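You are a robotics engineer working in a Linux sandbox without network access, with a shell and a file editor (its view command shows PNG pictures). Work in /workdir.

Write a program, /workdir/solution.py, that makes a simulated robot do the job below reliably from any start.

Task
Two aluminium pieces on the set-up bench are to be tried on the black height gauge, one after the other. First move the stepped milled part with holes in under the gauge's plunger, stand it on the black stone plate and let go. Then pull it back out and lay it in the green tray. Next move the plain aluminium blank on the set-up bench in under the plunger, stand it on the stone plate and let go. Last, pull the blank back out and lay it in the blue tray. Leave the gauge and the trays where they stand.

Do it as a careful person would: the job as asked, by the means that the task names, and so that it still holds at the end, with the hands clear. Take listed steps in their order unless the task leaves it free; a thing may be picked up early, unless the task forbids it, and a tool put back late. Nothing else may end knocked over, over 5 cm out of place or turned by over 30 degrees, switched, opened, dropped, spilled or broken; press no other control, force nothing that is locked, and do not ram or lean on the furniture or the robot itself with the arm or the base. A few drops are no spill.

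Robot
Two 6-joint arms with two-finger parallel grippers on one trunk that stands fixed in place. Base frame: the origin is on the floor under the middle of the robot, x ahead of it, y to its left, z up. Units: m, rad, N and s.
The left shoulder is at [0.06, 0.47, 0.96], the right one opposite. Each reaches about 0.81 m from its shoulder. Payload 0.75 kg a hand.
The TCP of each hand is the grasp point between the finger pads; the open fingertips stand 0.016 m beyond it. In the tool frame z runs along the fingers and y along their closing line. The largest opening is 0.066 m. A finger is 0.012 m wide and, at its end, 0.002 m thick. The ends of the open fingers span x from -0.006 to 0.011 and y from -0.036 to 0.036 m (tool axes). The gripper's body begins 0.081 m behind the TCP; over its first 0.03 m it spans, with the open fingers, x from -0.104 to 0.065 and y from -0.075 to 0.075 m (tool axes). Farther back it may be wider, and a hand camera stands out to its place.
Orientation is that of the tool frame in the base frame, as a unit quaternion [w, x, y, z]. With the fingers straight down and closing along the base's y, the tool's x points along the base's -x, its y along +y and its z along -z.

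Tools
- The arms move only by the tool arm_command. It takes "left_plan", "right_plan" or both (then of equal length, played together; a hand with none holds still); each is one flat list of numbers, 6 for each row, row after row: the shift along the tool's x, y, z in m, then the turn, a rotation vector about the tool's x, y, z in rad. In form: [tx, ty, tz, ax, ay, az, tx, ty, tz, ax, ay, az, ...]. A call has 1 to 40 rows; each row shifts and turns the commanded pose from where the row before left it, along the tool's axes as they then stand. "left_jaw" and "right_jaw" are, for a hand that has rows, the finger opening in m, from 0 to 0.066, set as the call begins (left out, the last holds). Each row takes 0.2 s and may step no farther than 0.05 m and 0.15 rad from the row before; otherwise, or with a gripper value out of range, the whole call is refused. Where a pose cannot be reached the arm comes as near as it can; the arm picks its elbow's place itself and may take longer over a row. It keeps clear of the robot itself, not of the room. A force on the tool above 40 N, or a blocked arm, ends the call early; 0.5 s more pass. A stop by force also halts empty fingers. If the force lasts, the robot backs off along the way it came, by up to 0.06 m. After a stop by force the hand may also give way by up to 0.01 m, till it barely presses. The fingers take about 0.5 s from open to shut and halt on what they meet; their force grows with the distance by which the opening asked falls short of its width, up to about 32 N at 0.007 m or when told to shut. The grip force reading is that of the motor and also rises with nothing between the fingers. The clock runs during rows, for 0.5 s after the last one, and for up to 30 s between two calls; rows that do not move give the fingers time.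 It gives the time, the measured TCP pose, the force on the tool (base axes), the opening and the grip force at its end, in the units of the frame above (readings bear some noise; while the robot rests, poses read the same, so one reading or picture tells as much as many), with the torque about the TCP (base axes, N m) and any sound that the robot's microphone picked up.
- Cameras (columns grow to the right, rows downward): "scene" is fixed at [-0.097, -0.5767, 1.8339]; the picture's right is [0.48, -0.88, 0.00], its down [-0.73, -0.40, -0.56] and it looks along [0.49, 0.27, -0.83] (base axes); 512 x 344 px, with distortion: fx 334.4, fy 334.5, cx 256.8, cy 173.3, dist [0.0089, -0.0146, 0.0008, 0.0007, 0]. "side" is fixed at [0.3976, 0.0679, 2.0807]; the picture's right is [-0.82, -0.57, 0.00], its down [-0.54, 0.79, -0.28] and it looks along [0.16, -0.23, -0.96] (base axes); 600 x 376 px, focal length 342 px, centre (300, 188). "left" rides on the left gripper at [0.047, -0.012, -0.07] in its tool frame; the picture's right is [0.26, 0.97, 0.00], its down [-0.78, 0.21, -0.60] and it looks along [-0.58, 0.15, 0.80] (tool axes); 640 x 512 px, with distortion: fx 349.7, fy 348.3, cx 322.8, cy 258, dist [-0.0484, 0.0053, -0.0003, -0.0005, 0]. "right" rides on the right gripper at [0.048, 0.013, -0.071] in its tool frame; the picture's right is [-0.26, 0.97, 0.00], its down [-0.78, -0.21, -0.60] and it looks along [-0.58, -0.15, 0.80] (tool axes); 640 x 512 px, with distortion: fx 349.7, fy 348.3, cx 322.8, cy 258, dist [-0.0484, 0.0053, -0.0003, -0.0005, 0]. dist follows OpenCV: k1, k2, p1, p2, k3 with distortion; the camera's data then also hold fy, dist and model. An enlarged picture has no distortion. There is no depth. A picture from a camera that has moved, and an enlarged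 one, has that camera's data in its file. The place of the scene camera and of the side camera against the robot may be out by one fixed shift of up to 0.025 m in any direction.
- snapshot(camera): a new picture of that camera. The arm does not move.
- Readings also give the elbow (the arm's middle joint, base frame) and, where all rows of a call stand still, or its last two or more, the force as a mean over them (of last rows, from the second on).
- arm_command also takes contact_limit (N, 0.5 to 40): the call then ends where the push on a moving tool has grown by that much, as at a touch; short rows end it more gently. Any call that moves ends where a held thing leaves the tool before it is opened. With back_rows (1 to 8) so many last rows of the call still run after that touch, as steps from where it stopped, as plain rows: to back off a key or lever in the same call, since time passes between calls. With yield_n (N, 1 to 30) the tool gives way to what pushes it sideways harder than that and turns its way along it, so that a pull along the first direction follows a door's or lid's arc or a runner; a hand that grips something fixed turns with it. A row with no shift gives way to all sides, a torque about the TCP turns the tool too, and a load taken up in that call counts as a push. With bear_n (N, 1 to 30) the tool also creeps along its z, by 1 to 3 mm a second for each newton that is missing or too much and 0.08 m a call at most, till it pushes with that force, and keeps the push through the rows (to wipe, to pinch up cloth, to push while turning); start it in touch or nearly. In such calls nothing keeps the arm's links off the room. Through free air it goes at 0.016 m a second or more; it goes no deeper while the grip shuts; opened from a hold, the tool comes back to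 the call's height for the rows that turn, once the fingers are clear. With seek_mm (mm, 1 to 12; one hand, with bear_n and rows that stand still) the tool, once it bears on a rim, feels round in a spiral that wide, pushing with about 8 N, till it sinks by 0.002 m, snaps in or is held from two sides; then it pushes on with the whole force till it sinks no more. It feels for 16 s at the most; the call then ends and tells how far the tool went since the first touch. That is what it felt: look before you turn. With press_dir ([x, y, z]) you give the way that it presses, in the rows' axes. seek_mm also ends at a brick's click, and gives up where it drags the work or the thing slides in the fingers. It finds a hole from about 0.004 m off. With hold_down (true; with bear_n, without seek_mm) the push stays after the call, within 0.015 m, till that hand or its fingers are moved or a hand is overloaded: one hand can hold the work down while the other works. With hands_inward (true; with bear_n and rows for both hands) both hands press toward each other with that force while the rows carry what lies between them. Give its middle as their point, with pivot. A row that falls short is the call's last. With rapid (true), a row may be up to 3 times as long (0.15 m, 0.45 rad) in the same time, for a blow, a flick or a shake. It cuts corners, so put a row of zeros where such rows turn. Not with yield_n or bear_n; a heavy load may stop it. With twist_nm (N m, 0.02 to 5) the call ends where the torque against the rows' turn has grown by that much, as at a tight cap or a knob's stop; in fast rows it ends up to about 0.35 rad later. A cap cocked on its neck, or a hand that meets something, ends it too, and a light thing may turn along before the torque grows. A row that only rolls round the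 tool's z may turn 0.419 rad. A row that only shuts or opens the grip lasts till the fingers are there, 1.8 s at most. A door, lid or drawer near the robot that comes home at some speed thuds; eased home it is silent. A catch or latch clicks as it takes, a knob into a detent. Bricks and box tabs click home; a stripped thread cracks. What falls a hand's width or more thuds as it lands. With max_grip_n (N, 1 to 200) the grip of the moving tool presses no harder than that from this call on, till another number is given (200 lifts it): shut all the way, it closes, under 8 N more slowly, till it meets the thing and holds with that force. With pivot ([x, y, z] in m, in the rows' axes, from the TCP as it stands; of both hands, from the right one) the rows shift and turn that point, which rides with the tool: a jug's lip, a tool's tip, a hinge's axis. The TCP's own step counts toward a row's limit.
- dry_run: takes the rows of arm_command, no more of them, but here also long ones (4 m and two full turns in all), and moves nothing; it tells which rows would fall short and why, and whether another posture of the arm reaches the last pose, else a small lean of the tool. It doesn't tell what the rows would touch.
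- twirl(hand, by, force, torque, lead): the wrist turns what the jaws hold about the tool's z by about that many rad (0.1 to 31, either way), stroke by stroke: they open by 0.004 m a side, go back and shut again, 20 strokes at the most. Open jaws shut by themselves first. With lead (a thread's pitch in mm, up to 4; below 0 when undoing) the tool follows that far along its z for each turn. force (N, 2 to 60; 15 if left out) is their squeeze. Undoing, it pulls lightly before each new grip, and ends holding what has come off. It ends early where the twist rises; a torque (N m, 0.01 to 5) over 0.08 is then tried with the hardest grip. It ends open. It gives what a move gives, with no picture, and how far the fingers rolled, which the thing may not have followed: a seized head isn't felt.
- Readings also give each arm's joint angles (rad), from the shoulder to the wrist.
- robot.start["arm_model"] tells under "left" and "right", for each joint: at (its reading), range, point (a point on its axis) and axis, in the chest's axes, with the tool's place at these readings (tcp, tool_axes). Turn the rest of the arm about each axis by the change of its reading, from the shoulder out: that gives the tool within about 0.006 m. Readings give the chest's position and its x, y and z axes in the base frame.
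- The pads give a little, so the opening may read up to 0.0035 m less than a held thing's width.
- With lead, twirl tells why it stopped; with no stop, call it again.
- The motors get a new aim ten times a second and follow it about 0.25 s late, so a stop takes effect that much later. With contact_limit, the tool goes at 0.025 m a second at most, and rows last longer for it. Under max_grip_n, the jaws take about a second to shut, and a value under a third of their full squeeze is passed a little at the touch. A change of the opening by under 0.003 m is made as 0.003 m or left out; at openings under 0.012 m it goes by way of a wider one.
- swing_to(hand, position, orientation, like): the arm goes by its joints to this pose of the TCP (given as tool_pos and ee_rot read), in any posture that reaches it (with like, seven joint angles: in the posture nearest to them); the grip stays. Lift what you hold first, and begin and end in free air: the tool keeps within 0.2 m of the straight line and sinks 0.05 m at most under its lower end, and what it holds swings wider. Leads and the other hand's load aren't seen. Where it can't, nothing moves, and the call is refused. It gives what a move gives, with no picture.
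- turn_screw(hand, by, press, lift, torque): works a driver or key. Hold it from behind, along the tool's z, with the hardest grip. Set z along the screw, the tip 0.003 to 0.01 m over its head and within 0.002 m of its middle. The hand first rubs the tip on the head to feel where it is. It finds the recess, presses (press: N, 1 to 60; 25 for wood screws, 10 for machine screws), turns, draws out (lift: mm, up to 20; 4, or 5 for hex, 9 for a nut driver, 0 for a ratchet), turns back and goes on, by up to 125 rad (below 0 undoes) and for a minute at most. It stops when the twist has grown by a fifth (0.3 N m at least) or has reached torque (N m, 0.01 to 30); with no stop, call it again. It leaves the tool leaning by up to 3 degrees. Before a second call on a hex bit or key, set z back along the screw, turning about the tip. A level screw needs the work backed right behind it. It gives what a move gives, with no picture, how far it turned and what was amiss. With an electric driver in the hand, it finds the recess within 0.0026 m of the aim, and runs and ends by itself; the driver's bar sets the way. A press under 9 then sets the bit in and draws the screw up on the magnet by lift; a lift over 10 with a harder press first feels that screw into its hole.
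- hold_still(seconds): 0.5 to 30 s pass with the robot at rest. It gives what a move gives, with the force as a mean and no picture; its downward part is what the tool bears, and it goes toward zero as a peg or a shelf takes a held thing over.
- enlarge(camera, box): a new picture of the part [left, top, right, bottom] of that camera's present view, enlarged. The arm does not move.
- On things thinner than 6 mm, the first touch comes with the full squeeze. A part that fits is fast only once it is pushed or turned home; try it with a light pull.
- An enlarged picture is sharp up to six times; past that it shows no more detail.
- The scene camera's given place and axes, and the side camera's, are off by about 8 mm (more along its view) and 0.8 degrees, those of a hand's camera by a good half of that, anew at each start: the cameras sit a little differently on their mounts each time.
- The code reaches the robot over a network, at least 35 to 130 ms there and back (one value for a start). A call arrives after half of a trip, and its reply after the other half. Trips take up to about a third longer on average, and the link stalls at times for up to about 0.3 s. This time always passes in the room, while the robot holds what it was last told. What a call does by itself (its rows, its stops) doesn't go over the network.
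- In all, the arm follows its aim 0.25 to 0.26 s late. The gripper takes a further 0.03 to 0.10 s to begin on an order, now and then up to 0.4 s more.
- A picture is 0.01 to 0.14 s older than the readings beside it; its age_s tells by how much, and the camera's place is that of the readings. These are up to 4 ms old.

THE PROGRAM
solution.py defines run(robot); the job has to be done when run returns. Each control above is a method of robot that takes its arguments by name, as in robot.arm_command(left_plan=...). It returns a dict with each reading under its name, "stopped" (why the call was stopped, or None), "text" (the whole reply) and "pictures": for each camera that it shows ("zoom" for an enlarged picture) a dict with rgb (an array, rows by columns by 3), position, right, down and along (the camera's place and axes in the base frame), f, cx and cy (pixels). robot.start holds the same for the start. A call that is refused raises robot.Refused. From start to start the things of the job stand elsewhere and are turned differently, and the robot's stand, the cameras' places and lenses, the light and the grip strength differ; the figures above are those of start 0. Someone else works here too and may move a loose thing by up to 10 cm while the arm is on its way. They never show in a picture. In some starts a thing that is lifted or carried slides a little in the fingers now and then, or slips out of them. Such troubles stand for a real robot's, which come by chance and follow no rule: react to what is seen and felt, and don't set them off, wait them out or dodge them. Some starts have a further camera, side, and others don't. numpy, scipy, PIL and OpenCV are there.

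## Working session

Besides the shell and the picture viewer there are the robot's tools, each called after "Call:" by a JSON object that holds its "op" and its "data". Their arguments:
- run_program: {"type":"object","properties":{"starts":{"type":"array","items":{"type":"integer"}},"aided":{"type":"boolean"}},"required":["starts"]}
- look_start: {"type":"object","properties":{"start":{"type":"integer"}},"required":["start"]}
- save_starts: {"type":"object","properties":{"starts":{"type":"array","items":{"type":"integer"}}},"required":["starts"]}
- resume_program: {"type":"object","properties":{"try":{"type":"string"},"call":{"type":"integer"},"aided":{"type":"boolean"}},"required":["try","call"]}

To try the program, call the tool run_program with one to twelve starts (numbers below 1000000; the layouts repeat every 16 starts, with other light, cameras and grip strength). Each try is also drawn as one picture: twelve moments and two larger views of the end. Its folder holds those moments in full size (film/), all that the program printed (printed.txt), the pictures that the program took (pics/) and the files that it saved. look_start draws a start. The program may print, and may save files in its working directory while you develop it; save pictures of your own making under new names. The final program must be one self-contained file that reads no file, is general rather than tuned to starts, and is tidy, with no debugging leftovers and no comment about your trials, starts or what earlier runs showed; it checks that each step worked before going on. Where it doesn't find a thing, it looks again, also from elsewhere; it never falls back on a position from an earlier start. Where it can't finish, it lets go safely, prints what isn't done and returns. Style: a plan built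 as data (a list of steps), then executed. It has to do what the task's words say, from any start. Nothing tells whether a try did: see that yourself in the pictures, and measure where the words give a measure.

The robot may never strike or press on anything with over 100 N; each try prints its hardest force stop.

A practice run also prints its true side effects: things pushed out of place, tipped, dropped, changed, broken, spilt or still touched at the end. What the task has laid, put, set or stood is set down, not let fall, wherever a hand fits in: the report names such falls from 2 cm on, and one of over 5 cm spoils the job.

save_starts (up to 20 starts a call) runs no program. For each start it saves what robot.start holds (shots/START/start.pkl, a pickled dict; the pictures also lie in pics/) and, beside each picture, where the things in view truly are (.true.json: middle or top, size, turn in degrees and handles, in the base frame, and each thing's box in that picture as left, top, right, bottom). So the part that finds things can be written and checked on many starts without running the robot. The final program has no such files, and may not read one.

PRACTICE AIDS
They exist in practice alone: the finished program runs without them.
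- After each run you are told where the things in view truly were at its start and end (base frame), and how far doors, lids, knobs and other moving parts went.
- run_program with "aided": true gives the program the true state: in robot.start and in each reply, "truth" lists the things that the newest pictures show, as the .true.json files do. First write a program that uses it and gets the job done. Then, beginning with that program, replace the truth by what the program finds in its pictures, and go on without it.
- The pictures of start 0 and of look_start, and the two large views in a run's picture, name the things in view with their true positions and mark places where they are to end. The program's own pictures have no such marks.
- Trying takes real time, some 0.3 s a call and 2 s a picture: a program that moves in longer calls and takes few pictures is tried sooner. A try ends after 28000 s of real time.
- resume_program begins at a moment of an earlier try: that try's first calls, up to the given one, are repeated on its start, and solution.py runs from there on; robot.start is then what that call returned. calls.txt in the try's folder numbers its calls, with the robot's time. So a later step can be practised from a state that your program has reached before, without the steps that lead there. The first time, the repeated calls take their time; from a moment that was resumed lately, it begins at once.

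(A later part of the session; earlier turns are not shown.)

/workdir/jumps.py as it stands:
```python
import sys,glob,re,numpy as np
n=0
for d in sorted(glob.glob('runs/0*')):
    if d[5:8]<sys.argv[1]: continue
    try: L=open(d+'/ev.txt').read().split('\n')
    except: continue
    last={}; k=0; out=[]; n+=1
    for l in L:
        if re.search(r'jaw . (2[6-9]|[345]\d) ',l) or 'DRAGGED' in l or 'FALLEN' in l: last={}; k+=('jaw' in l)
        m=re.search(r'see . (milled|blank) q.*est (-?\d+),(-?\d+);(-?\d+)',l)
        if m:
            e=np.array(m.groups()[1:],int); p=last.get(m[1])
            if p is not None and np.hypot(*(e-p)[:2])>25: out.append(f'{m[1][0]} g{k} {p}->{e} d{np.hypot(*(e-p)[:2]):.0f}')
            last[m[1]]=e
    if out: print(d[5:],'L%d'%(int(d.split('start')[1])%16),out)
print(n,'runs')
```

```bash
cd /workdir; cat src/e_arm.py; cat evs.sh; cat mk.sh; cat ev.py | head -40
```

```text
# --------------------------------------------------------------------------
# Moving an arm
# --------------------------------------------------------------------------

class Setback(Exception):
    """Something did not go as planned; the step may be tried again."""


class Overload(Setback):
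    """An arm has stopped because of the force on it."""


class Shortfall(Setback):
    """An arm has not got to a pose that it was sent to."""


Held = namedtuple("Held", "body hold width")  # hold is the tool's pose in the body's frame


def friction(joints, load):
    """How far each joint's aim has to lead it to make it go backward (first row) and forward (second row)."""
    lifting = 0.03 + 0.03 * np.sin(joints[1])
    leads = np.array([[-0.003, -lifting, -0.014, -0.004, -0.006, -0.003], [0.003, -0.002, 0.004, 0.005, 0.004, 0.003]])
    return leads - load * np.array([0.0, 0.028, 0.013, 0.0, 0.006, 0.0])


class Arm:
    """An arm with its hand and camera. Joints are as they read; poses are where the tool truly is."""

    LOW = np.array([-1.5, -0.6, 0.25, -2.5, 0.17, -2.8])
    HIGH = np.array([1.5, 1.5, 2.45, 2.5, 2.1, 2.8])
    LEVERS = np.array([0.7, 0.6, 0.45, 0.2, 0.2, 0.2])
    OFFSET_DOUBT = np.array([1.6, 1.0, 1.5, 4.0, 2.0, 3.0]) * DEGREE
    LOCAL_DOUBT = np.array([0.0025] * 3 + [0.009] * 3)
    STRENGTH = 14.5  # N m that the shoulder can be trusted to raise

    def __init__(self, robot, side, chart):
        self.robot, self.side, self.map = robot, side, chart
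        self.chain = Chain(robot.start["arm_model"][side], np.array(robot.start["chest position"]))
        self.read(robot.start)
        self.aim = self.last_look = self.chain.pose(self.joints)
        self.bias = np.zeros((2, 6))  # what the joints need beyond friction()
        self.errors = np.zeros(12)  # offsets of the joints, then a nudge of the tool that holds only nearby
        self.mount = self.given_mount = inverse(self.aim) @ camera_pose(robot.start["pictures"][side])
        self.mount_quality = 0.0
        self.held = None
        self.load = 0.0  # kg that the hand bears; below zero it presses down
        self.points = hand_points(side, OPEN)
        chart.loosen(self, np.r_[self.OFFSET_DOUBT, self.LOCAL_DOUBT])

    def read(self, reply):
        rotation = Rotation.from_quat(np.roll(reply[self.side + "_ee_rot"], -1)).as_matrix()
        self.joints = self.chain.joints(frame(rotation, reply[self.side + "_tool_pos"]))
        self.gap = reply[self.side + "_finger_gap"]

    def pose_at(self, joints, errors=None):
        errors = self.errors if errors is None else errors
        return nudged(self.chain.pose(joints + errors[:6]), errors[6:])

    @property
    def pose(self):
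        return self.pose_at(self.joints)

    def distance(self, points):
        return np.linalg.norm((points - self.chain.shoulder)[..., :2], axis=-1)

    def joints_for(self, poses, least_bend=0.27):
        """Joints for the poses; out of reach, those that come nearest."""
        return self.chain.joints(nudged(poses, -self.errors[6:]), least_bend + self.errors[2]) - self.errors[:6]

    def effort(self, poses, load=0.0, least_bend=0.1):
        """A cost that grows as the elbow or the wrist straightens, and is infinite beyond the joints' limits."""
        joints = self.joints_for(poses, least_bend)
        cost = (np.maximum(0.75 - joints[..., 2], 0) / 0.35) ** 2 + (np.maximum(0.5 - joints[..., 4], 0) / 0.25) ** 2
        cost += load * (np.maximum(0.9 - joints[..., 2], 0) / 0.1) ** 2
        return np.where(((joints > self.LOW) & (joints < self.HIGH)).all(-1), cost, np.inf)

    def overstrain(self, joints, load):
        """By how much the torque of the arm's weight and its load is beyond the shoulder's strength."""
        reach = self.distance(self.chain.pose(joints)[..., :3, 3])
        return np.maximum(5.5 * np.sin(joints[..., 1]) + (11.3 + 9.8 * load) * reach - self.STRENGTH, 0.0)

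    def slopes(self):
        camera = self.pose @ self.mount
        return np.column_stack([difference(self.pose_at(self.joints, self.errors + step) @ self.mount, camera)
                                for step in np.eye(12) * 1e-5]) / 1e-5

    def adjust(self, change):
        self.errors = self.errors + change

    def view(self):
        """A picture from the hand. The fingers in it show how the camera sits on the hand, and are then covered."""
        picture = self.robot.snapshot(camera=self.side)["pictures"][self.side]
        reading = camera_pose(picture) @ inverse(self.given_mount)
        keep = np.exp(-separation(reading, self.last_look) / 0.2)
        self.joints, self.last_look = self.chain.joints(reading), reading
        self.errors[6:] *= keep
        self.map.loosen(self, np.r_[[0.0005] * 6, self.LOCAL_DOUBT * np.sqrt(1 - keep ** 2)], np.repeat([1.0, keep], 6))
        if self.mount_quality < 0.85:
            prior = np.diag(np.repeat([0.003, 0.006, 1e-6, 1e-6], 3) ** 2)
            fingers = {seen_fingers(self.side, self.gap): frame()}
            fit = find_camera(View(picture, self, self.given_mount), prior, fingers)
            if fit.overall > self.mount_quality:
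                self.mount, self.mount_quality = fit.camera, fit.overall
        view = View(picture, self, self.pose @ self.mount, 0.625)
        for side in (1, -1):
            view.cover(apply(self.pose, finger_corners(self.gap, side)))
        if self.held:
            view.cover(apply(self.pose @ inverse(self.held.hold), self.held.body.points), 8)
        return view

    def send(self, aims, **options):
        """Command the arm through the poses, in rows that are short enough."""
        rows = []
        for aim in aims:
            for pose in straight(self.aim, aim, 0.028)[1:]:
                step, self.aim = inverse(self.aim) @ pose, pose
                rows.append(np.r_[step[:3, 3], turn_vector(step[:3, :3])])
        for first in range(0, len(rows), 40):
            plan = np.ravel(rows[first:first + 40]).tolist()
            try:
                reply = self.robot.arm_command(**{self.side + "_plan": plan}, **options)
            except self.robot.Refused as refusal:
                self.anchor()
                raise Setback(f"the {self.side} arm refused to move: {refusal}") from refusal
            self.read(reply)
            stop, short = reply["stopped"], any("reach" in key for key in reply)
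            if stop or short:
                self.anchor()
                kind = Shortfall if not stop else Overload if "force" in stop else Setback
                raise kind(f"the {self.side} arm was held up: {stop or 'a pose is out of its reach'}")

    def anchor(self):
        """Set the robot's aim to where the arm stands, so that it is known."""
        self.aim = self.chain.pose(self.joints)
        orientation = np.roll(Rotation.from_matrix(self.aim[:3, :3]).as_quat(), 1).tolist()
        with suppress(self.robot.Refused):
            self.read(self.robot.swing_to(hand=self.side, position=self.aim[:3, 3].tolist(), orientation=orientation))

    def follow(self, route, pace, learn=True):
        """Go through the joints of the route. A stretched arm may read its own friction as a bump; it tries on."""
        for tries_left in (2, 1, 0):
            try:
                return self.drive(route, pace, learn)
            except Overload:
                if not tries_left or self.joints[2] > 0.85:
                    raise
                route = route[np.linalg.norm((route - self.joints) * self.LEVERS, axis=1).argmin():]

    def drive(self, route, pace, learn):
        """Command the route, easing in and out, and lead each joint by as much as it will trail."""
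        if self.load > 0 and self.overstrain(self.joints, self.load) and route[-1, 1] > self.joints[1] - 0.04:
            route = self.chain.leant(route, self.joints[1])
        route = np.vstack([self.joints, route])
        lengths = np.r_[0.0, np.cumsum(np.linalg.norm(np.diff(route, axis=0) * self.LEVERS, axis=1))]
        shares = (1 - np.cos(np.linspace(0, np.pi, int(1.6 * lengths[-1] / pace) + 3))) / 2
        goals = np.column_stack([np.interp(shares * lengths[-1], lengths, column) for column in route.T])
        at, run, aims = self.joints, np.zeros(6), []
        for goal in goals[1:]:
            step = np.where(np.abs(goal - at) > 0.001, goal - at, 0.0)
            run = np.where(step * run < 0, step, run + step)
            backward, forward = friction(goal, self.load) + self.bias
            leads = (forward + backward) / 2 + np.sign(run) * (forward - backward) / 2
            aims += [at + leads] * (not aims)
            at = at + step
            aims.append(at + leads)
        self.send(self.chain.pose(np.array(aims + aims[-1:])))
        if learn:
            missed = np.array([run < 0, run > 0]) * np.clip(at - self.joints, -0.02, 0.02)
            self.bias = np.clip(self.bias + missed, -0.03, 0.03)

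    def settle(self, pose, tolerance=0.0015, tries=4):
        """Close in on a pose that the arm has come near."""
        goal = self.joints_for(pose)
        for _ in range(tries):
            if separation(self.pose, self.pose_at(goal), 0.05) < tolerance:
                break
            self.follow(goal[None], 0.01)

    def line(self, pose, pace=0.015, learn=True):
        self.follow(self.joints_for(straight(self.pose, pose, 0.01)[1:]), pace, learn)

    def reach(self, pose, tolerance=0.0015):
        self.line(pose)
        self.settle(pose, tolerance)

    def jaw(self, opening, force=200.0):
        with suppress(Shortfall):
            self.send([self.aim] * 4, **{self.side + "_jaw": opening}, max_grip_n=force)
#!/bin/sh
grep -vE "settle|glance|jaw . 66" runs/$1*/ev.txt | awk '{k=$0; sub(/^\[[0-9]+\] */,"",k); if ($2=="PLAN") {p=$0; next} if ($2=="jaw") {print p}; print}' | sed -e 's/  */ /g' -e 's/jump [-0-9,]* //' -e 's/plunger.*//' | cut -c1-140
#!/bin/sh
# ./mk.sh [final] | ./mk.sh until N | ./mk.sh resume RUN STEP [UNTIL]
cd /workdir; cat src/[a-w]_*.py > solution.py; [ "$1" = final ] || cat src/z_dev.py >> solution.py
[ "$1" = until ] && echo "_UNTIL=$2" >> solution.py
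[ "$1" = resume ] && { d=$(ls -d /workdir/runs/$2*); echo "_RESUME=('$d',$3); _UNTIL=${4:-99}" >> solution.py; python3 -c "import pickle;print('call',pickle.load(open('$d/states.pkl','rb'))[$3][0])"; }
[ -f extra.py ] && [ "$1" != final ] && cat extra.py >> solution.py
python3 -c "import ast;ast.parse(open('solution.py').read())"; wc -l solution.py
# ev.py RUNPREFIX : anomalies of each run
import sys,glob,re,numpy as np
for d in sorted(glob.glob(f'runs/{sys.argv[1]}*')):
    L=open(d+'/ev.txt').read().split('\n'); out=[]; plan=None; t=open(d+'/calls.txt').read().split('\n')[-2].split()
    for l in L:
        n=l.split(']')[0][1:]; b=l[len(n)+3:].strip(); m=re.search(r'est (-?\d+),(-?\d+);(-?\d+) true (-?\d+),(-?\d+);(-?\d+)',b)
        if b.startswith('PLAN'): plan=b[5:]
        elif b.startswith('jaw'):
            if plan and float(b.split()[-1])>20: out.append(f'[{n}]{plan[0]} {plan[7:] if plan[0]=="m" else plan[6:]}'); plan=None
        elif b.startswith(('see','found')):
            q=re.search(r'q(\S+)',b); bad='FAIL' in b or float(q[1])<.56
            if m:
                e=np.array(m.groups(),int); far=np.hypot(*e[:2])>120; bad|=np.hypot(*(e[:2]-e[3:5]))>(20 if b[0]=='f' else 12 if far else 4) or abs((e[2]-e[5]+90)%180-90)>5
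            if bad: out.append(f'[{n}]{b}')
        elif b.startswith('settle'):
            e=np.array(b.split()[4].split(','),int)
            if np.linalg.norm(e)>4.5: out.append(f'[{n}]{b}')
        elif b.startswith('glance'):
            m=re.search(r'true (-?\d+),(-?\d+);.*est (-?\d+),(-?\d+)',b)
            if m:
                e=np.array(m.groups(),int)
                if np.hypot(*e[:2])<90 and (np.hypot(*(e[:2]-e[2:]))>6): out.append(f'[{n}]{b}')
        elif b.startswith('Done'): out.append('OK:'+b.split()[1]) if b.split()[1] in('move','lay','take') else 0
        elif b.startswith('STOP'): out.append(f'[{n}]STOP '+re.sub(r'.*hand\): |; the comm.*?\{','',b)[:70]+b[-8:])
        elif 'held up' not in b and b: out.append(f'[{n}]{b[:150]}')
    print('==',d[5:],'layout',int(d.split('start')[1])%16,t[0],'calls',t[1],'s'); print('  '+' | '.join(out))
```

```bash
cd /workdir; sh evs.sh 045_start137 | cut -c1-190 | tail -70; python jumps.py 045 | head -40 | cut -c1-200
```

```text
[6] Done: bring the arms to rest
[8] found blue tray q0.94 scene 
[10] found gauge q0.86 scene est 0,0;0 
[16] found green tray q0.94 scene est -48,332;82 
[28] found milled part q0.73 scene est -10,-278;90 
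[29] found blank q0.75 scene est 15,-546;-37 
[29] Done: find the gauge, the trays and the pieces
[31] see r gauge q0.79 
[33] see r gauge q0.76 
[35] see r milled q0.69 est -9,-278;-89 
[38] see r milled q0.62 est -9,-278;-89 
[35] PLAN milled Cr P0 c14 d30/30 h-7 b5 ga(-60,-51;61)
[41] jaw r 28 22.0
[57] see r milled q0.73 est -60,-51;62 
[57] Done: stand the milled part on the stone plate
[61] see l gauge q0.81 
[63] see l gauge q0.80 
[65] see l gauge q0.81 
[68] see l gauge q0.83 
[57] PLAN milled Sr P24 c7 d16/16 h0 b22 ga(-5,-11;66)
[71] jaw l 23 13.1
[74] see r milled q0.73 est -59,-51;61 
[78] see r milled FAIL est -59,-51;61 
[80] see r milled q0.64 est 16,7;61 
[82] see r milled q0.60 est 17,7;60 
[90] see l milled q0.66 est 16,8;61 
[90] Setback: the milled part lies where no hand can carry it from
[92] see l milled q0.66 est 17,8;62 
[92] Setback: the milled part lies where no hand can carry it from
[94] see l milled q0.66 est 17,8;62 
[94] Setback: the milled part lies where no hand can carry it from
[96] see l milled q0.68 est 17,8;62 
[96] Setback: the milled part lies where no hand can carry it from
[98] see l milled q0.68 est 17,8;62 
[98] Setback: the milled part lies where no hand can carry it from
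[100] see l milled q0.69 est 17,8;62 
[100] Setback: the milled part lies where no hand can carry it from
[102] see l milled q0.68 est 16,8;62 
[102] Setback: the milled part lies where no hand can carry it from
[103] Not done: move the milled part in under the 
045_start124 L12 ['m g3 [-50  20  67]->[-26   1  70] d31']
045_start137 L9 ['m g1 [-59 -51  61]->[16  7 61] d95']
045_start152 L8 ['m g1 [-49 -50  59]->[ 10 -11  56] d71']
045_start153 L9 ['b g6 [-58 -50  23]->[-29   8  21] d65']
12 runs
```

```bash
cd /workdir; python ev.py 045 | cut -c1-2300
```

```text
== 045_start124 layout 12 277 calls 813.0 s
  [45]m Cr P0 c4 d35/35 h0 b0 ga(-52,-42;60) | [85]m Sr P24 c3 d16/16 h0 b11 ga(-0,0;70) | OK:move | [111]m Sr P0 c2 d18/19 h0 b22 ga(-52,22;68) | [141]m Cl P0 c1 d35/35 h90 b0 gr(-0,-0;-64) | OK:lay | [168]b Cr P0 c3 d35/35 h0 b0 ga(-52,-42;60) | [206]b Sr P24 c2 d18/19 h0 b6 ga(-3,-5;65) | OK:move | [237]settle r 4 err 0,3,8 bend 0.56 pitch 0.53 F -5,-3,-1 | [238]b Sr P0 c1 d21/21 h0 b6 ga(-52,-34;75) | [259]b Cr P0 c1 d30/30 h0 b0 bl(-0,25;75) | OK:lay | OK:take
== 045_start125 layout 13 252 calls 760.4 s
  [40]m Cr P0 c2 d45/45 h0 b0 ga(-44,-34;67) | [77]m Sr P24 c2 d28/29 h0 b0 ga(0,0;70) | OK:move | [102]m Sr P0 c2 d38/39 h0 b22 ga(-52,22;60) | [124]m Cl P0 c1 d35/35 h90 b0 gr(-0,0;-78) | OK:lay | [152]b Cr P0 c4 d35/35 h-15 b0 ga(-52,-34;75) | [194]b Sr P24 c1 d28/29 h0 b0 ga(0,0;70) | OK:move | [219]b Sr P0 c1 d31/31 h0 b5 ga(-44,-34;90) | [238]b Cr P0 c1 d35/35 h-8 b0 bl(-0,0;75) | OK:lay | OK:take
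== 045_start128 layout 0 254 calls 713.1 s
  [42]m Cr P0 c19 d57/57 h90 b0 ga(-52,-42;60) | [63]m Wr P0 c18 d33/33 h0 b16 ga(-4,-5;50) | [72]settle r 1 err 2,-5,-4 bend 0.88 pitch 1.19 F 8,-1,-11 | [76]settle r 1 err -4,5,-4 bend 1.03 pitch 1.05 F -15,-1,-0 | OK:move | [98]m Sr P0 c1 d33/33 h0 b11 ga(-44,-34;52) | [118]m Cr P0 c18 d30/25 h0 b11 gr(-48,-46;33) | [129]settle r 4 err -1,-1,-6 bend 0.34 pitch 0.43 F 5,10,-9 | OK:lay | [155]b Cr P0 c19 d40/40 h8 b0 ga(-44,-34;-15) | [182]b Wr P0 c18 d38/38 h0 b22 ga(-6,-1;5) | [193]settle r 1 err 1,-7,0 bend 1.03 pitch 1.12 F -4,-8,6 | [195]settle r 1 err 1,-7,-5 bend 1.01 pitch 1.12 F -4,-8,-2 | [201]settle r 1 err 0,-6,0 bend 1.10 pitch 0.88 F -13,-14,3 | OK:move | [217]b Sr P0 c1 d31/31 h0 b5 ga(-44,-34;-15) | [239]b Cr P0 c0 d40/40 h0 b0 bl(0,-0;-30) | OK:lay | OK:take
== 045_start129 layout 1 256 calls 702.2 s
  [48]m Cr P0 c23 d45/45 h0 b0 ga(-44,-34;68) | [73]m Wr P0 c22 d21/21 h0 b16 ga(-3,-5;60) | [82]settle r 1 err 4,-5,-4 bend 0.87 pitch 0.99 F 29,6,-10 | [86]settle r 1 err -5,9,1 bend 1.00 pitch 0.88 F 12,5,-13 | OK:move | [107]m Sr P0 c2 d33/34 h0 b22 ga(-52,38;67) | [133]m Cl P0 c2 d35/35 h-90 b0 gr(0,0;-66) | OK:lay | [160]b Cr P0 c19 d45/45 h0 b0 ga(-44,-42;-0) | [185]b Wr P0 c19 d33/33 h0 b16 ga(-6,-2;15) | [195]settle r 1 err 2,-5,-0 bend 0.90 pitch 0.97 F 14,13,0 | [197]settle r 1 err 4,-4,-2 bend 0.84 pitch 0.98 F 9,7,-3 | OK:move | [221]b Sr P0 c1 d21/21 h0 b0 ga(-52,-34;15) | [241]b Cr P0 c0 d50/50 h0 b0 bl(0,0;-0) | OK:lay | OK:take
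== 045_start134 layout 6 300 calls 898.7 s
  [44]m Cr P0 c8 d40/40 h-90 b0 bl(-63,-50;74) | [65]m Cr P0 c25 d30/25 h0 b6 ga(-60,-50;60) | [97]settle l 4 err -0,-1,6 bend 0.71 pitch 0.48 F -5,5,-1 | [109]m Sr P24 c12 d16/16 h0 b22 ga(-12,-14;50) | OK:move | [140]m Sr P0 c7 d16/16 h0 b22 ga(-52,22;60) | [143]settle r 1 err 10,-10,-0 bend 0.39 pitch 0.28 F -8,-9,8 | [163]m Cl P0 c1 d45/45 h-90 b0 gr(-0,0;56) | OK:lay | [191]b Cr P0 c24 d30/25 h-7 b5 ga(-60,-50;53) | [230]b Sr P24 c11 d16/16 h0 b33 ga(-7,-10;55) | [238]settle r 3 err 4,-5,0 bend 0.35 pitch 0.38 F 1,-4,1 | OK:move | [261]b Sr P0 c12 d16/16 h0 b33 ga(-60,-50;60) | [283]b Cr P0 c6 d25/30 h-7 b6 bl(22,-25;45) | OK:lay | OK:take
== 045_start135 layout 7 299 calls 908.1 s
  [55]m Cr P0 c35 d30/25 h-7 b5 ga(-61,-49;29) | [91]m Wl P0 c21 d26/26 h0 b16 ga(-6,1;-6) | [101]settle l 1 err -3,-4,-4 bend 0.89 pitch 1.08 F 18,-25,-12 | [105]settle l 1 err 4,8,-2 bend 1.03 pitch 0.96 F 19,-18,-11 | OK:move | [125]m Sl P0 c1 d33/33 h0 b11 ga(-43,46;-1) | [145]m Cl P0 c0 d45/45 h0 b0 gr(0,0;30) | OK:lay | [174]b Sr P0 c8 d38/39 h15 b0 bl(6,-236;-9) | [196]b Cr P0 c24 d30/25 h0 b6 ga(-60,-50;30) | [232]b Sr P24 c12 d16/16 h0 b33 ga(-10,-7;35) | OK:move | [263]b Sr P0 c13 d16/16 h0 b33 ga(-60,-50;22) | [283]b Cr P0 c7 d20/25 h8 b6 bl(-44,-0;-14) | OK:lay | OK:take
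== 045_start136 layout 8 254 calls 769.5 s
  [44]m Cr P0 c11 d30/30 h-8 b0 ga(-52,-42;60) | [80]m Sr P24 c7 d16/16 h0 b22 ga(-5,-11;65) | OK:move | [105]m Sr P0 c4 d21/21 h0 b22 ga(-52,22;68) | [129]m Cl P0 c1 d45/45 h90 b0 gr(-0,0;-61) | OK:lay | [153]b Cr P0 c9 d30/25 h0 b0 ga(-60,-50;22) | [189]b Sr P24 c5 d16/16 h0 b22 ga(-5,-3;25) | OK:move | [215]b Sr P0 c4 d16/16 h0 b16 ga(-52,-42;22) | [238]b Cr P0 c3 d30/30 h8 b0 bl(22,0;0) | OK:lay | OK:take
== 045_start137 layout 9 103 calls 397.6 s
  [41]m Cr P0 c14 d30/30 h-7 b5 ga(-60,-51;61) | [78]see r milled FAIL jump 0,0,0 est -59,-51;61 | [90]Setback: the milled part lies where no hand can carry it from | [92]Setback: the milled part lies where no hand can carry it from | [94]Setback: the milled part lies where no hand can carry it from | [96]Setback: the milled part lies where no hand can carry it from | [98]Setback: the milled part lies where no hand can carry it from | [100]Setback: the milled part lies where no hand can carry it from | [102]Setback: the milled part lies where no hand can carry it from | [103]Not done: move the milled part in under the plunger and let go; pull the milled part back out; lay the milled part in the green tray; stand the blank 
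== 045_start150 layout 6 293 calls 906.0 s
  [41]m Cr P0 c26 d30/25 h-15 b6 ga(-60,-50;60) | [79]m Sr P24 c12 d16/16 h0 b22 ga(-11,-14;50) | [91]STOP the force on the tool passed its limit at 40 N (the readings are from  [0.836] | OK:move | [113]m Sr P0 c7 d21/21 h0 b22 ga(-52,22;53) | [116]settle r 1 err 4,-5,0 bend 0.29 pitch 0.35 F 18,13,-4 | [138]m Cl P0 c1 d45/45 h-90 b0 gr(-0,0;56) | OK:lay | [170]b Cr P0 c24 d30/25 h-7 b5 ga(-60,-51;53) | [219]b Sr P24 c12 d16/16 h0 b33 ga(-7,-10;56) | OK:move | [251]b Sr P0 c24 d18/19 h-7 b33 ga(-59,-51;68) | [277]b Cr P0 c10 d20/30 h-15 b6 bl(-0,0;65) | OK:lay | OK:take
== 045_start151 layout 7 351 calls 1108.5 s
  [44]m Cr P0 c25 d30/30 h-8 b6 ga(-60,-50;37) | [89]m Sr P24 c24 d21/21 h0 b22 ga(-14,-12;40) | OK:move | [120]m Sr P0 c7 d16/16 h0 b22 ga(-52,22;38) | [127]settle r 3 err -5,5,-0 bend 0.30 pitch 0.34 F 2,10,-6 | [147]m Cl P0 c1 d35/35 h-8 b0 gr(0,0;45) | OK:lay | [170]STOP the force on the tool passed its limit at 40 N (the readings are from  [0.518] | [172]STOP the force on the tool passed its limit at 40 N (the readings are from } [0.55] | [181]b Sr P0 c7 d44/44 h15 b0 bl(6,-248;-8) | [205]b Cr P0 c23 d30/20 h0 b6 ga(-60,-50;30) | [248]b Sr P24 c11 d16/16 h0 b33 ga(-10,-7;35) | OK:move | [280]b Sr P0 c12 d16/16 h0 b27 ga(-60,-50;23) | [301]b Cr P0 c7 d20/25 h8 b6 bl(-44,-0;-15) | [305]STOP the held thing left the tool} [0.824] [0.824] | [320]FALLEN True 5 est -26,-169;-33 | [336]b Cl P0 c10 d30/30 h0 b6 bl(-44,50;-30) | OK:lay | OK:take
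== 045_start152 layout 8 305 calls 944.7 s
  [46]m Cr P0 c11 d30/30 h-8 b0 ga(-52,-42;60) | [57]settle r 4 err 2,1,12 bend 0.72 pitch 0.48 F 5,5,16 | [93]m Sr P24 c8 d16/16 h0 b22 ga(-3,-5;65) | OK:move | [122]m Sl P0 c7 d16/16 h90 b6 ga(-44,46;75) | [143]m Cl P0 c1 d45/45 h90 b0 gr(-0,0;-61) | OK:lay | [169]b Cr P0 c9 d30/25 h0 b0 ga(-60,-50;22) | [172]STOP the held thing left the tool} [1.756] [1.756] | [188]FALLEN True 5 est -20,-421;-13 | [199]b Cr P0 c7 d30/25 h0 b0 ga(-52,-42;22) | [243]b Sr P24 c5 d16/16 h0 b16 ga(-5,-3;30) | OK:move | [267]b Sr P0 c4 d16/16 h0 b11 ga(-52,-42;22) | [287]b Cr P0 c3 d25/30 h0 b0 bl(22,-0;-0) | [296]settle r 4 err 4,3,1 bend 0.78 pitch 0.60 F 6,6,-4 | OK:lay | OK:take
== 045_start153 layout 9 290 calls 890.5 s
  [45]m Cr P0 c13 d30/30 h-8 b6 ga(-60,-50;60) | [83]m Sr P24 c8 d16/16 h0 b22 ga(-5,-11;65) | OK:move | [108]m Sr P0 c9 d16/16 h0 b22 ga(-52,22;68) | [133]m Cl P0 c1 d45/45 h90 b0 gr(-0,0;-68) | OK:lay | [157]b Cr P0 c10 d30/25 h0 b0 ga(-60,-50;23) | [160]STOP the held thing left the tool} [1.553] [1.553] | [176]FALLEN True 5 est 13,-527;-34 | [184]b Cr P0 c10 d30/25 h0 b0 ga(-60,-50;23) | [226]b Sr P24 c7 d16/16 h0 b27 ga(-5,-3;25) | OK:move | [251]b Sr P0 c5 d16/16 h0 b22 ga(-52,-42;23) | [272]b Cr P0 c4 d25/30 h0 b5 bl(22,0;0) | [281]settle r 4 err 4,3,-0 bend 0.78 pitch 0.58 F 6,5,-4 | OK:lay | OK:take
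```

```bash
cd /workdir; ls runs/045_start150; cat runs/045_start150/printed.txt | tail -20 | cut -c1-200; sh evs.sh 045_start150 | cut -c1-150 | tail -42
```

```text
calls.pkl
calls.txt
cases.pkl
ev.txt
film
film.png
pics
printed.txt
solution.py
states.pkl
[113] jaw r 28 32.5
[124] see r milled q0.74 est -47,21;53 
[124] Done: pull the milled part back out
[128] see l green q0.95 
[130] see l milled q0.72 est -48,22;52 
[133] see l milled q0.68 est -47,21;52 
[130] PLAN milled Cl P0 c1 d45/45 h-90 b0 gr(-0,0;56)
[138] jaw l 53 32.6
[153] see l milled q0.63 est -19,380;57 
[155] see l green q0.95 
[155] Done: lay the milled part in the green tray
[158] see r blank q0.67 est -72,-502;-87 
[164] see r blank q0.89 est -68,-503;-87 
[158] PLAN blank Cr P0 c24 d30/25 h-7 b5 ga(-60,-51;53)
[170] jaw r 51 33.0
[188] see r blank q0.86 est -58,-51;56 
[188] Done: stand the blank on the stone plate
[192] see l gauge q0.82 
[195] see l gauge q0.85 
[188] PLAN blank Sr P24 c12 d16/16 h0 b33 ga(-7,-10;56)
[203] jaw l 24 12.6
[207] see r blank q0.87 est -58,-51;56 
[211] see r blank q0.88 est -58,-51;56 
[207] PLAN blank Sr P24 c12 d16/16 h0 b33 ga(-7,-10;56)
[219] jaw r 50 32.9
[240] see r blank q0.67 est -4,-11;55 
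[240] Done: move the blank in under the 
[242] see r blank q0.73 est -4,-10;55 
[246] see r blank q0.88 est -4,-11;55 
[242] PLAN blank Sr P0 c24 d18/19 h-7 b33 ga(-59,-51;68)
[251] jaw r 52 33.0
[265] see r blank q0.95 est -61,-46;74 
[265] Done: pull the blank back out
[267] see r blue t q0.99 
[269] see r blank q0.95 est -61,-46;74 
[273] see r blank q0.91 est -60,-47;74 
[269] PLAN blank Cr P0 c10 d20/30 h-15 b6 bl(-0,0;65)
[277] jaw r 51 32.7
[290] see r blank q0.84 est 9,-244;66 
[292] see r blue t q0.99 
[292] Done: lay the blank in the blue tray
[293] Done: take the hands clear
```

```bash
cd /workdir; cat src/a_geometry.py; cat src/b_shapes.py
```

```text
"""Try two aluminium pieces on the height gauge, one after the other, and lay each in its tray.

The things are found by fitting their shapes to the edges in the pictures, and the same fits show where the hands
truly are. The plunger hangs lower than the pieces are tall, so each piece is first stood on the stone plate beside
it, and then slid in while the left hand holds the plunger up. Where that hand cannot reach, the piece is tipped so
that it raises the plunger by itself. A piece that slips out of the fingers is looked for and stood upright again.

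PLAN, at the end, lists the steps. run() carries them out, and tries a step again until a look shows it to be done.
"""
from collections import namedtuple
from contextlib import contextmanager, suppress

import cv2
import numpy as np
from scipy.linalg import block_diag
from scipy.spatial import ConvexHull
from scipy.spatial.transform import Rotation

# --------------------------------------------------------------------------
# Frames: 4 x 4 matrices, singly or in stacks
# --------------------------------------------------------------------------

AHEAD, LEFT, UP = np.eye(3)
DEGREE = np.pi / 180
inverse = np.linalg.inv


def frame(rotation=np.eye(3), position=np.zeros(3)):
    result = np.zeros(np.broadcast_shapes(np.shape(rotation)[:-2], np.shape(position)[:-1]) + (4, 4))
    result[..., :3, :3], result[..., :3, 3], result[..., 3, 3] = rotation, position, 1.0
    return result


def turn_vector(rotation):
    return Rotation.from_matrix(rotation).as_rotvec()


def turn(axis, angle):
    across = np.cross(np.eye(3), axis)
    angle = np.asarray(angle)[..., None, None]
    return np.eye(3) + np.sin(angle) * across + (1 - np.cos(angle)) * (across @ across)


def apply(pose, points):
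    moved = np.atleast_2d(points) @ np.swapaxes(pose[..., :3, :3], -1, -2) + pose[..., None, :3, 3]
    return moved[..., 0, :] if np.ndim(points) == 1 else moved


def shifted(pose, shift):
    return frame(pose[..., :3, :3], pose[..., :3, 3] + shift)


def backed(pose, distance):
    """The tool's pose drawn back along its fingers."""
    return shifted(pose, -distance * pose[..., :3, 2])


def nudged(pose, change):
    """The pose shifted by the first three numbers of change, and turned on the spot by the last three."""
    rotation = Rotation.from_rotvec(change[..., 3:]).as_matrix()
    return frame(rotation @ pose[..., :3, :3], pose[..., :3, 3] + change[..., :3])


def difference(pose, origin):
    """The change that nudges origin onto pose."""
    rotation = pose[..., :3, :3] @ np.swapaxes(origin[..., :3, :3], -1, -2)
    return np.concatenate([pose[..., :3, 3] - origin[..., :3, 3], turn_vector(rotation)], axis=-1)


def partway(start, end, share):
    return nudged(start, share * difference(end, start))


def separation(pose, origin, radius=0.1):
    """About how far a point that is radius away from a pose moves between the two."""
    change = difference(pose, origin)
    return np.linalg.norm(np.r_[change[:3], change[3:] * radius])


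def level(heading):
    return turn(UP, heading)[..., 0]


def bearing(vector):
    return np.arctan2(vector[..., 1], vector[..., 0])


def tilt_of(pose):
    return np.arccos(np.clip(pose[..., 2, 2], -1.0, 1.0))


def wrapped(angle, period=2 * np.pi):
    return (angle + period / 2) % period - period / 2


def upright(position, yaw):
    return frame(turn(UP, yaw), position)


def tool_pose(position, heading, dip):
    """Fingers pointing along heading and down by dip, closing on a level line."""
    return frame(turn(UP, heading) @ turn(LEFT, np.pi / 2 + dip), position)


def straight(start, end, step):
    """Evenly spaced poses on the straight way from start to end, both included."""
    count = int(separation(end, start, 0.2) / step) + 2
    return partway(start, end, np.linspace(0, 1, count)[:, None])


def combinations(*values):
    return [column.ravel() for column in np.meshgrid(*values, indexing="ij")]


def span(low, high, step):
    return np.arange(low, high + step / 2, step)


class Chain:
    """Kinematics of one arm. Its joints: waist, lean, bend of the elbow, and roll, pitch and twist of the wrist."""

    def __init__(self, model, chest):
        shoulder, elbow, wrist = (np.array(model["point"][i]) for i in (1, 3, 5))
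        self.shoulder = shoulder + chest
        self.upper = np.linalg.norm(elbow - shoulder)
        self.fore = np.linalg.norm(wrist - elbow)
        self.hand = np.linalg.norm(model["tcp"] - wrist)

    def pose(self, joints):
        waist, lean, bend, roll, pitch, twist = np.moveaxis(joints, -1, 0)
        upper = turn(UP, waist) @ turn(LEFT, lean)
        fore = upper @ turn(LEFT, bend)
        hand = fore @ turn(UP, roll) @ turn(LEFT, pitch) @ turn(UP, twist)
        return frame(hand, self.shoulder + (upper * self.upper + fore * self.fore + hand * self.hand)[..., 2])

    def joints(self, pose, least_bend=0.0):
        """Joints for a pose, elbow up; out of reach, those that stretch toward it with the least bend."""
        wrist = backed(pose, self.hand)[..., :3, 3] - self.shoulder
        cosine = ((wrist ** 2).sum(-1) - self.upper ** 2 - self.fore ** 2) / (2 * self.upper * self.fore)
        waist, bend = bearing(wrist), np.arccos(np.clip(cosine, -1.0, np.cos(least_bend)))
        lean = (np.arctan2(np.hypot(wrist[..., 0], wrist[..., 1]), wrist[..., 2])
                - np.arctan2(self.fore * np.sin(bend), self.upper + self.fore * np.cos(bend)))
        rest = turn(LEFT, -lean - bend) @ turn(UP, -waist) @ pose[..., :3, :3]
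        return np.stack([waist, lean, bend, bearing(rest[..., 2]), np.arccos(np.clip(rest[..., 2, 2], -1.0, 1.0)),
                         np.arctan2(rest[..., 2, 1], -rest[..., 2, 0])], axis=-1)

    def leant(self, joints, lean):
        """The joints with at least that lean; the hand keeps its height and its attitude, and moves outward."""
        old, new, slope = joints[..., 1], np.maximum(joints[..., 1], lean), joints[..., 1] + joints[..., 2]
        rise = np.clip(np.cos(slope) + (np.cos(old) - np.cos(new)) * self.upper / self.fore, -1.0, 1.0)
        out = self.upper * (np.sin(new) - np.sin(old)) + self.fore * (np.sin(np.arccos(rise)) - np.sin(slope))
        return self.joints(shifted(self.pose(joints), out[..., None] * level(joints[..., 0])))


# --------------------------------------------------------------------------
# Shapes of the things
# --------------------------------------------------------------------------

BENCH = 0.85
WORK_MIDDLE, WORK_HALF = np.array([(0.64, -0.08), (0.17, 0.77)])  # the strip of the bench that the arms can reach
TRAY_FLOOR, TRAY_RIM = 0.004, 0.021
PLATE_TOP = 0.04
PLUNGER_TIP = 0.07
KNOB_HEIGHT, KNOB_WIDTH = 0.292, 0.024
OPEN = 0.066
SEEN, SURE, CERTAIN = 0.5, 0.66, 0.77  # how well a picture has to bear a body out
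PAD = frame(position=(0.004, 0.0, 0.01))  # where the fingers touch what they grip, in the tool frame
FINGERTIP = frame(position=(0.006, 0.0, 0.016))


def box(x, y, z):
    """A box between the given (low, high) bounds, as centre, half size and corner radius."""
    bounds = np.array([x, y, z], float)
    return np.r_[bounds.mean(1), np.ptp(bounds, axis=1) / 2, 0.0]


def block(width, length, bottom, top):
    return box((-length / 2, length / 2), (-width / 2, width / 2), (bottom, top))


def post(x, y, radius, bottom, top):
    return np.array([x, y, (bottom + top) / 2, radius, radius, (top - bottom) / 2, radius])


def distance_to(solids, points, limit=0.04):
    """How far each point is from the nearest of the solids, up to a limit; below zero inside."""
    result = np.full(points.shape[:-1], limit)
    x, y, z = np.moveaxis(points, -1, 0).copy()
    for cx, cy, cz, hx, hy, hz, radius in solids:
        near = (np.abs(x - cx) < hx + limit) & (np.abs(y - cy) < hy + limit) & (np.abs(z - cz) < hz + limit)
        side = corner_distance(np.abs(x[near] - cx) - hx + radius, np.abs(y[near] - cy) - hy + radius) - radius
        result[near] = np.minimum(result[near], corner_distance(side, np.abs(z[near] - cz) - hz))
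    return result


def corner_distance(a, b):
    return np.hypot(np.maximum(a, 0), np.maximum(b, 0)) + np.minimum(np.maximum(a, b), 0)


def edge(start, end, spacing, faces=np.zeros(6), radius=0.0):
    """Rows for short bits of an edge: place, extent, the normals of the faces there, and an outline's offset."""
    count = max(1, round(np.linalg.norm(end - start) / spacing))
    step = (end - start) / count
    return [np.r_[start + step * (i + 0.5), step, np.ravel(faces), radius] for i in range(count)]


def edges_of(solids, spacing, trim=0.0):
    """Rows for the edges of the boxes, less trim at each end, and for the outlines of the posts."""
    rows, axes = [], np.eye(3)
    for solid in solids:
        centre, half, radius = solid[:3], solid[3:6], solid[6]
        for along in range(3):
            run = axes[along] * (half[along] - trim)
            if radius == 0 and half[along] > trim + 0.002:
                for a, b in ((1, 1), (1, -1), (-1, 1), (-1, -1)):
                    faces = a * axes[along - 1], b * axes[along - 2]
                    middle = centre + (faces[0] + faces[1]) * half
                    rows += edge(middle - run, middle + run, spacing, faces)
        if radius:
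            run = UP * half[2]
            for side in (radius, -radius):
                rows += edge(centre - run, centre + run, spacing, radius=side)
    return np.array(rows)


def outline(solids, spacing):
    """Points along the edges of boxes, with their corners."""
    edges = edges_of(solids, spacing)
    ends = np.vstack([edges[:, :3] + side * edges[:, 3:6] for side in (-0.5, 0.5)])
    return np.unique(ends.round(5), axis=0)


class Body:
    """A rigid thing: solids to keep clear of, edges to find it by, and its pose, with the origin at its foot."""

    yaws = span(-90, 80, 10) * DEGREE
    colour = None
    sure = SURE  # how well a picture has to bear it out for no other place to be tried
    fallen = False  # whether it has been let fall and not seen since

    def __init__(self, name, solids, edges=np.zeros((0, 13)), pose=None):
        self.name, self.solids, self.pose = name, np.array(solids), pose
        self.edges = edges[distance_to(self.solids, edges[:, :3]) + np.abs(edges[:, 12]) > -0.001]
        corners = np.vstack([self.solids[:, :3] + side * self.solids[:, 3:6] for side in (-1, 1)])
        self.middle, self.radius = (corners.min(0) + corners.max(0)) / 2, np.linalg.norm(np.ptp(corners, axis=0)) / 2

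    @property
    def place(self):
        return self.pose[:3, 3]

    @property
    def yaw(self):
        return bearing(self.pose[:, 0])

    @property
    def is_tilted(self):
        return tilt_of(self.pose) > 0.001

    def local(self, points):
        return apply(inverse(self.pose), points)

    def distance(self, points):
        return distance_to(self.solids, self.local(points))

    def doubt(self, shift, angle):
        """Doubts about the six numbers of its pose. What stands upright can only have moved on its level."""
        return np.repeat([shift, angle], 3) * (1 if self.is_tilted else np.array([1, 1, 0, 0, 0, 1]))

    def adjust(self, change):
        self.pose = nudged(self.pose, change)

    @contextmanager
    def supposed_at(self, pose):
        """Have it at another pose for the while, to plan ahead from there."""
        self.pose, present = pose, self.pose
        try:
            yield
        finally:
            self.pose = present


class Piece(Body):
    """A work piece, long along its x; the last of its solids is the one to grip.

    tipping is how it can raise the plunger by itself, coming from the side, tipped on a long edge of its foot. Each
    stage gives the degrees that it leans toward the plunger, the millimetres that the nearer edge of its top is beyond
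    the plunger, and the millimetres that it is lifted off the plate.
    """

    def __init__(self, name, solids, tipping):
        super().__init__(name, solids, edges_of(solids, 0.005))
        self.tipping = tipping
        self.length, self.width = 2 * self.solids[-1, 3:5]
        self.height = self.solids[-1, 2] + self.solids[-1, 5]
        masses = 2700 * np.prod(2 * self.solids[:, 3:6], axis=1)
        self.mass, self.middle = masses.sum(), masses @ self.solids[:, :3] / masses.sum()
        self.points = outline(self.solids[np.unique([0, len(solids) - 1])], 0.012)
        self.raised = np.maximum(self.points, (-1.0, -1.0, 0.016))  # the same, clear of what the piece stands on

    def lying(self):
        """The attitudes in which the piece lies on a face of its hull, turned every way."""
        faces = np.unique(ConvexHull(self.points).equations[:, :3].round(3), axis=0)
        down = turn(LEFT, np.pi - np.arccos(faces[:, 2])) @ turn(UP, -bearing(faces))
        return (turn(UP, span(0, 354, 6) * DEGREE)[:, None] @ down).reshape(-1, 3, 3)

    def gap_to(self, point, poses):
        """How far the top is from a point, seen from above, at each pose; below zero if the point is over it."""
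        x, y, _ = np.moveaxis(np.abs(apply(inverse(poses), point)), -1, 0)
        return corner_distance(x - self.length / 2, y - self.width / 2)

    def lean(self, pose):
        """How far the piece is from standing, at that pose. A plain block stands either way up."""
        return np.abs(wrapped(tilt_of(pose), np.pi)) if len(self.solids) == 1 else tilt_of(pose)


def milled_part():
    """The stepped part. Tipped away from the plunger, it scoops that up with its flange and carries it over its top."""
    lugs = [box((side * 0.0295, side * 0.038), (-0.0155, 0.0155), (0.0065, 0.0135)) for side in (1, -1)]
    return Piece("milled part", [block(0.05, 0.08, 0.0, 0.0065), *lugs, block(0.028, 0.055, 0.0065, 0.038)],
                 [(0, -12, 0), (-30, -16, 0), (-60, -18, 7), (-60, -3, 7), (-45, 3, 7), (-24, 11, 7)])


def blank():
    """The plain block. Tipped toward the plunger, it gets an edge under the tip and is then lifted against that."""
    return Piece("blank", [block(0.05, 0.08, 0.0, 0.04)], [(0, -15, 0), (26, -15, 0), (50, -13, 0), (50, 5, 0),
                                                           (50, 9, 12), (50, 22, 8), (48, 23, 0), (25, 27, 0)])


class Stand(Body):
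    """A thing to stand pieces on; the first of its solids bears them."""

    def margin(self, points):
        """How far inside the bearing face the points lie, seen from above."""
        return (self.solids[0, 3:5] - np.abs(self.local(points)[..., :2] - self.solids[0, :2])).min(-1)

    def height_under(self, points):
        """The height of its foot, rim and all, under each of the points; zero beside it."""
        foot = self.solids[self.solids[:, 2] < PLATE_TOP]
        over = (np.abs(self.local(points)[..., None, :2] - foot[:, :2]) < foot[:, 3:5]).all(-1)
        return (over * (BENCH + foot[:, 2] + foot[:, 5])).max(-1)


class Tray(Stand):
    """A tray; colour is the channel that outshines the others. Being nearly square, it also fits fairly crosswise."""

    yaws = span(-90, 85, 5) * DEGREE
    sure = 0.9

    def __init__(self, name, colour):
        walls = [box((-0.124, 0.124), (side * 0.107, side * 0.114), (0.0, TRAY_RIM)) for side in (1, -1)]
        walls += [box((side * 0.117, side * 0.124), (-0.114, 0.114), (0.0, TRAY_RIM)) for side in (1, -1)]
        edges = edges_of([block(0.229, 0.249, 0.0, TRAY_RIM)], 0.01, trim=0.012)
        super().__init__(name, [block(0.214, 0.234, 0.0, TRAY_FLOOR), *walls], edges)
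        self.colour = colour


class Gauge(Stand):
    """The height gauge. Its origin lies under the plunger, and y runs from there to the column."""

    yaws = span(-30, 30, 6) * DEGREE

    def __init__(self):
        plate = box((-0.075, 0.075), (-0.065, 0.135), (0.0, PLATE_TOP))
        head = box((-0.029, 0.029), (-0.0145, 0.0145), (0.181, 0.2505))
        arm = box((-0.018, 0.018), (0.0145, 0.124), (0.204, 0.2345))
        column, aerial = post(0.0, 0.106, 0.014, PLATE_TOP, 0.29), post(0.024, 0.008, 0.0025, 0.251, 0.275)
        clamp = box((-0.045, -0.018), (0.096, 0.116), (0.21, 0.23))
        button = box((-0.007, 0.007), (-0.021, -0.0145), (0.187, 0.201))
        plunger = [post(0.0, 0.0, 0.004, PLUNGER_TIP, 0.181), post(0.0, 0.0, 0.004, 0.251, 0.273),
                   post(0.0, 0.0, KNOB_WIDTH / 2, KNOB_HEIGHT - 0.009, KNOB_HEIGHT + 0.009)]
        edges = np.vstack([edges_of([plate, column, aerial, *plunger], 0.007), edges_of([head, arm], 0.007, 0.006)])
        super().__init__("gauge", [plate, head, arm, column, aerial, clamp, button, *plunger], edges)

    def lifted(self, rise):
        """The gauge as a thing to keep clear of while a hand holds its plunger up by rise."""
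        plunger = post(0.0, 0.0, 0.004, PLUNGER_TIP + rise, KNOB_HEIGHT + rise)
        return Body(self.name, [*self.solids[:-3], plunger], pose=self.pose)


def finger_corners(gap, side):
    """Corners of a finger in the tool frame: the tip, the blade 56 mm behind it, the root, and the blade's window."""
    corners = np.array([(-0.0008, 0.0, 0.016), (0.0092, 0.0, 0.016), (0.0092, 0.0017, 0.016),
                        (-0.0191, 0.0046, -0.04), (0.0206, 0.0046, -0.04), (0.0206, 0.0252, -0.04),
                        (-0.028, 0.006, -0.066), (0.02, 0.006, -0.058),
                        (0.0034, 0.0015, -0.0022), (0.0112, 0.0046, -0.04), (-0.0092, 0.0046, -0.04)])
    return (corners + LEFT * gap / 2) * (1, side, 1)


def finger_edges(gap, pairs, spacing):
    fingers = [finger_corners(gap, side) for side in (1, -1)]
    return np.vstack([edge(corners[a], corners[b], spacing) for corners in fingers for a, b in pairs])


def hand_solids(side):
    """The finger rail, the bracket above it, the camera below it, and the gripper's body, in the tool frame."""
    camera = 0.0125 if side == "right" else -0.0125
    return [box((-0.03, 0.03), (-0.075, 0.075), (-0.111, -0.081)),
            box((-0.104, -0.03), (-0.021, 0.021), (-0.12, -0.096)),
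            box((0.046, 0.066), (camera - 0.01, camera + 0.01), (-0.09, -0.063)),
            box((-0.04, 0.04), (-0.035, 0.035), (-0.22, -0.111))]


def hand_points(side, gap):
    """Points all over a hand, to measure its room by."""
    solids = hand_solids(side)
    blades = finger_edges(gap, ((0, 3), (1, 4), (2, 5), (3, 6), (0, 5)), 0.009)[:, :3]
    corners = [finger_corners(gap, side) for side in (1, -1)]
    return np.vstack([outline(solids[:3], 0.012), outline(solids[3:], 0.03), blades, *corners])


def hand_body(side, gap, pose):
    """A hand as a thing that the other hand has to keep clear of."""
    tips = box((-0.008, 0.013), (-gap / 2 - 0.012, gap / 2 + 0.012), (-0.012, 0.016))
    blades = box((-0.02, 0.021), (-gap / 2 - 0.025, gap / 2 + 0.025), (-0.081, -0.012))
    return Body(side + " hand", [*hand_solids(side), tips, blades], pose=pose)


def seen_fingers(side, gap):
    """The fingers, with the edges that their own camera sees."""
    edges = finger_edges(gap, ((0, 1), (0, 3), (1, 4), (2, 5), (8, 9), (8, 10)), 0.003)
    return Body("fingers", hand_solids(side)[:1], edges)
```

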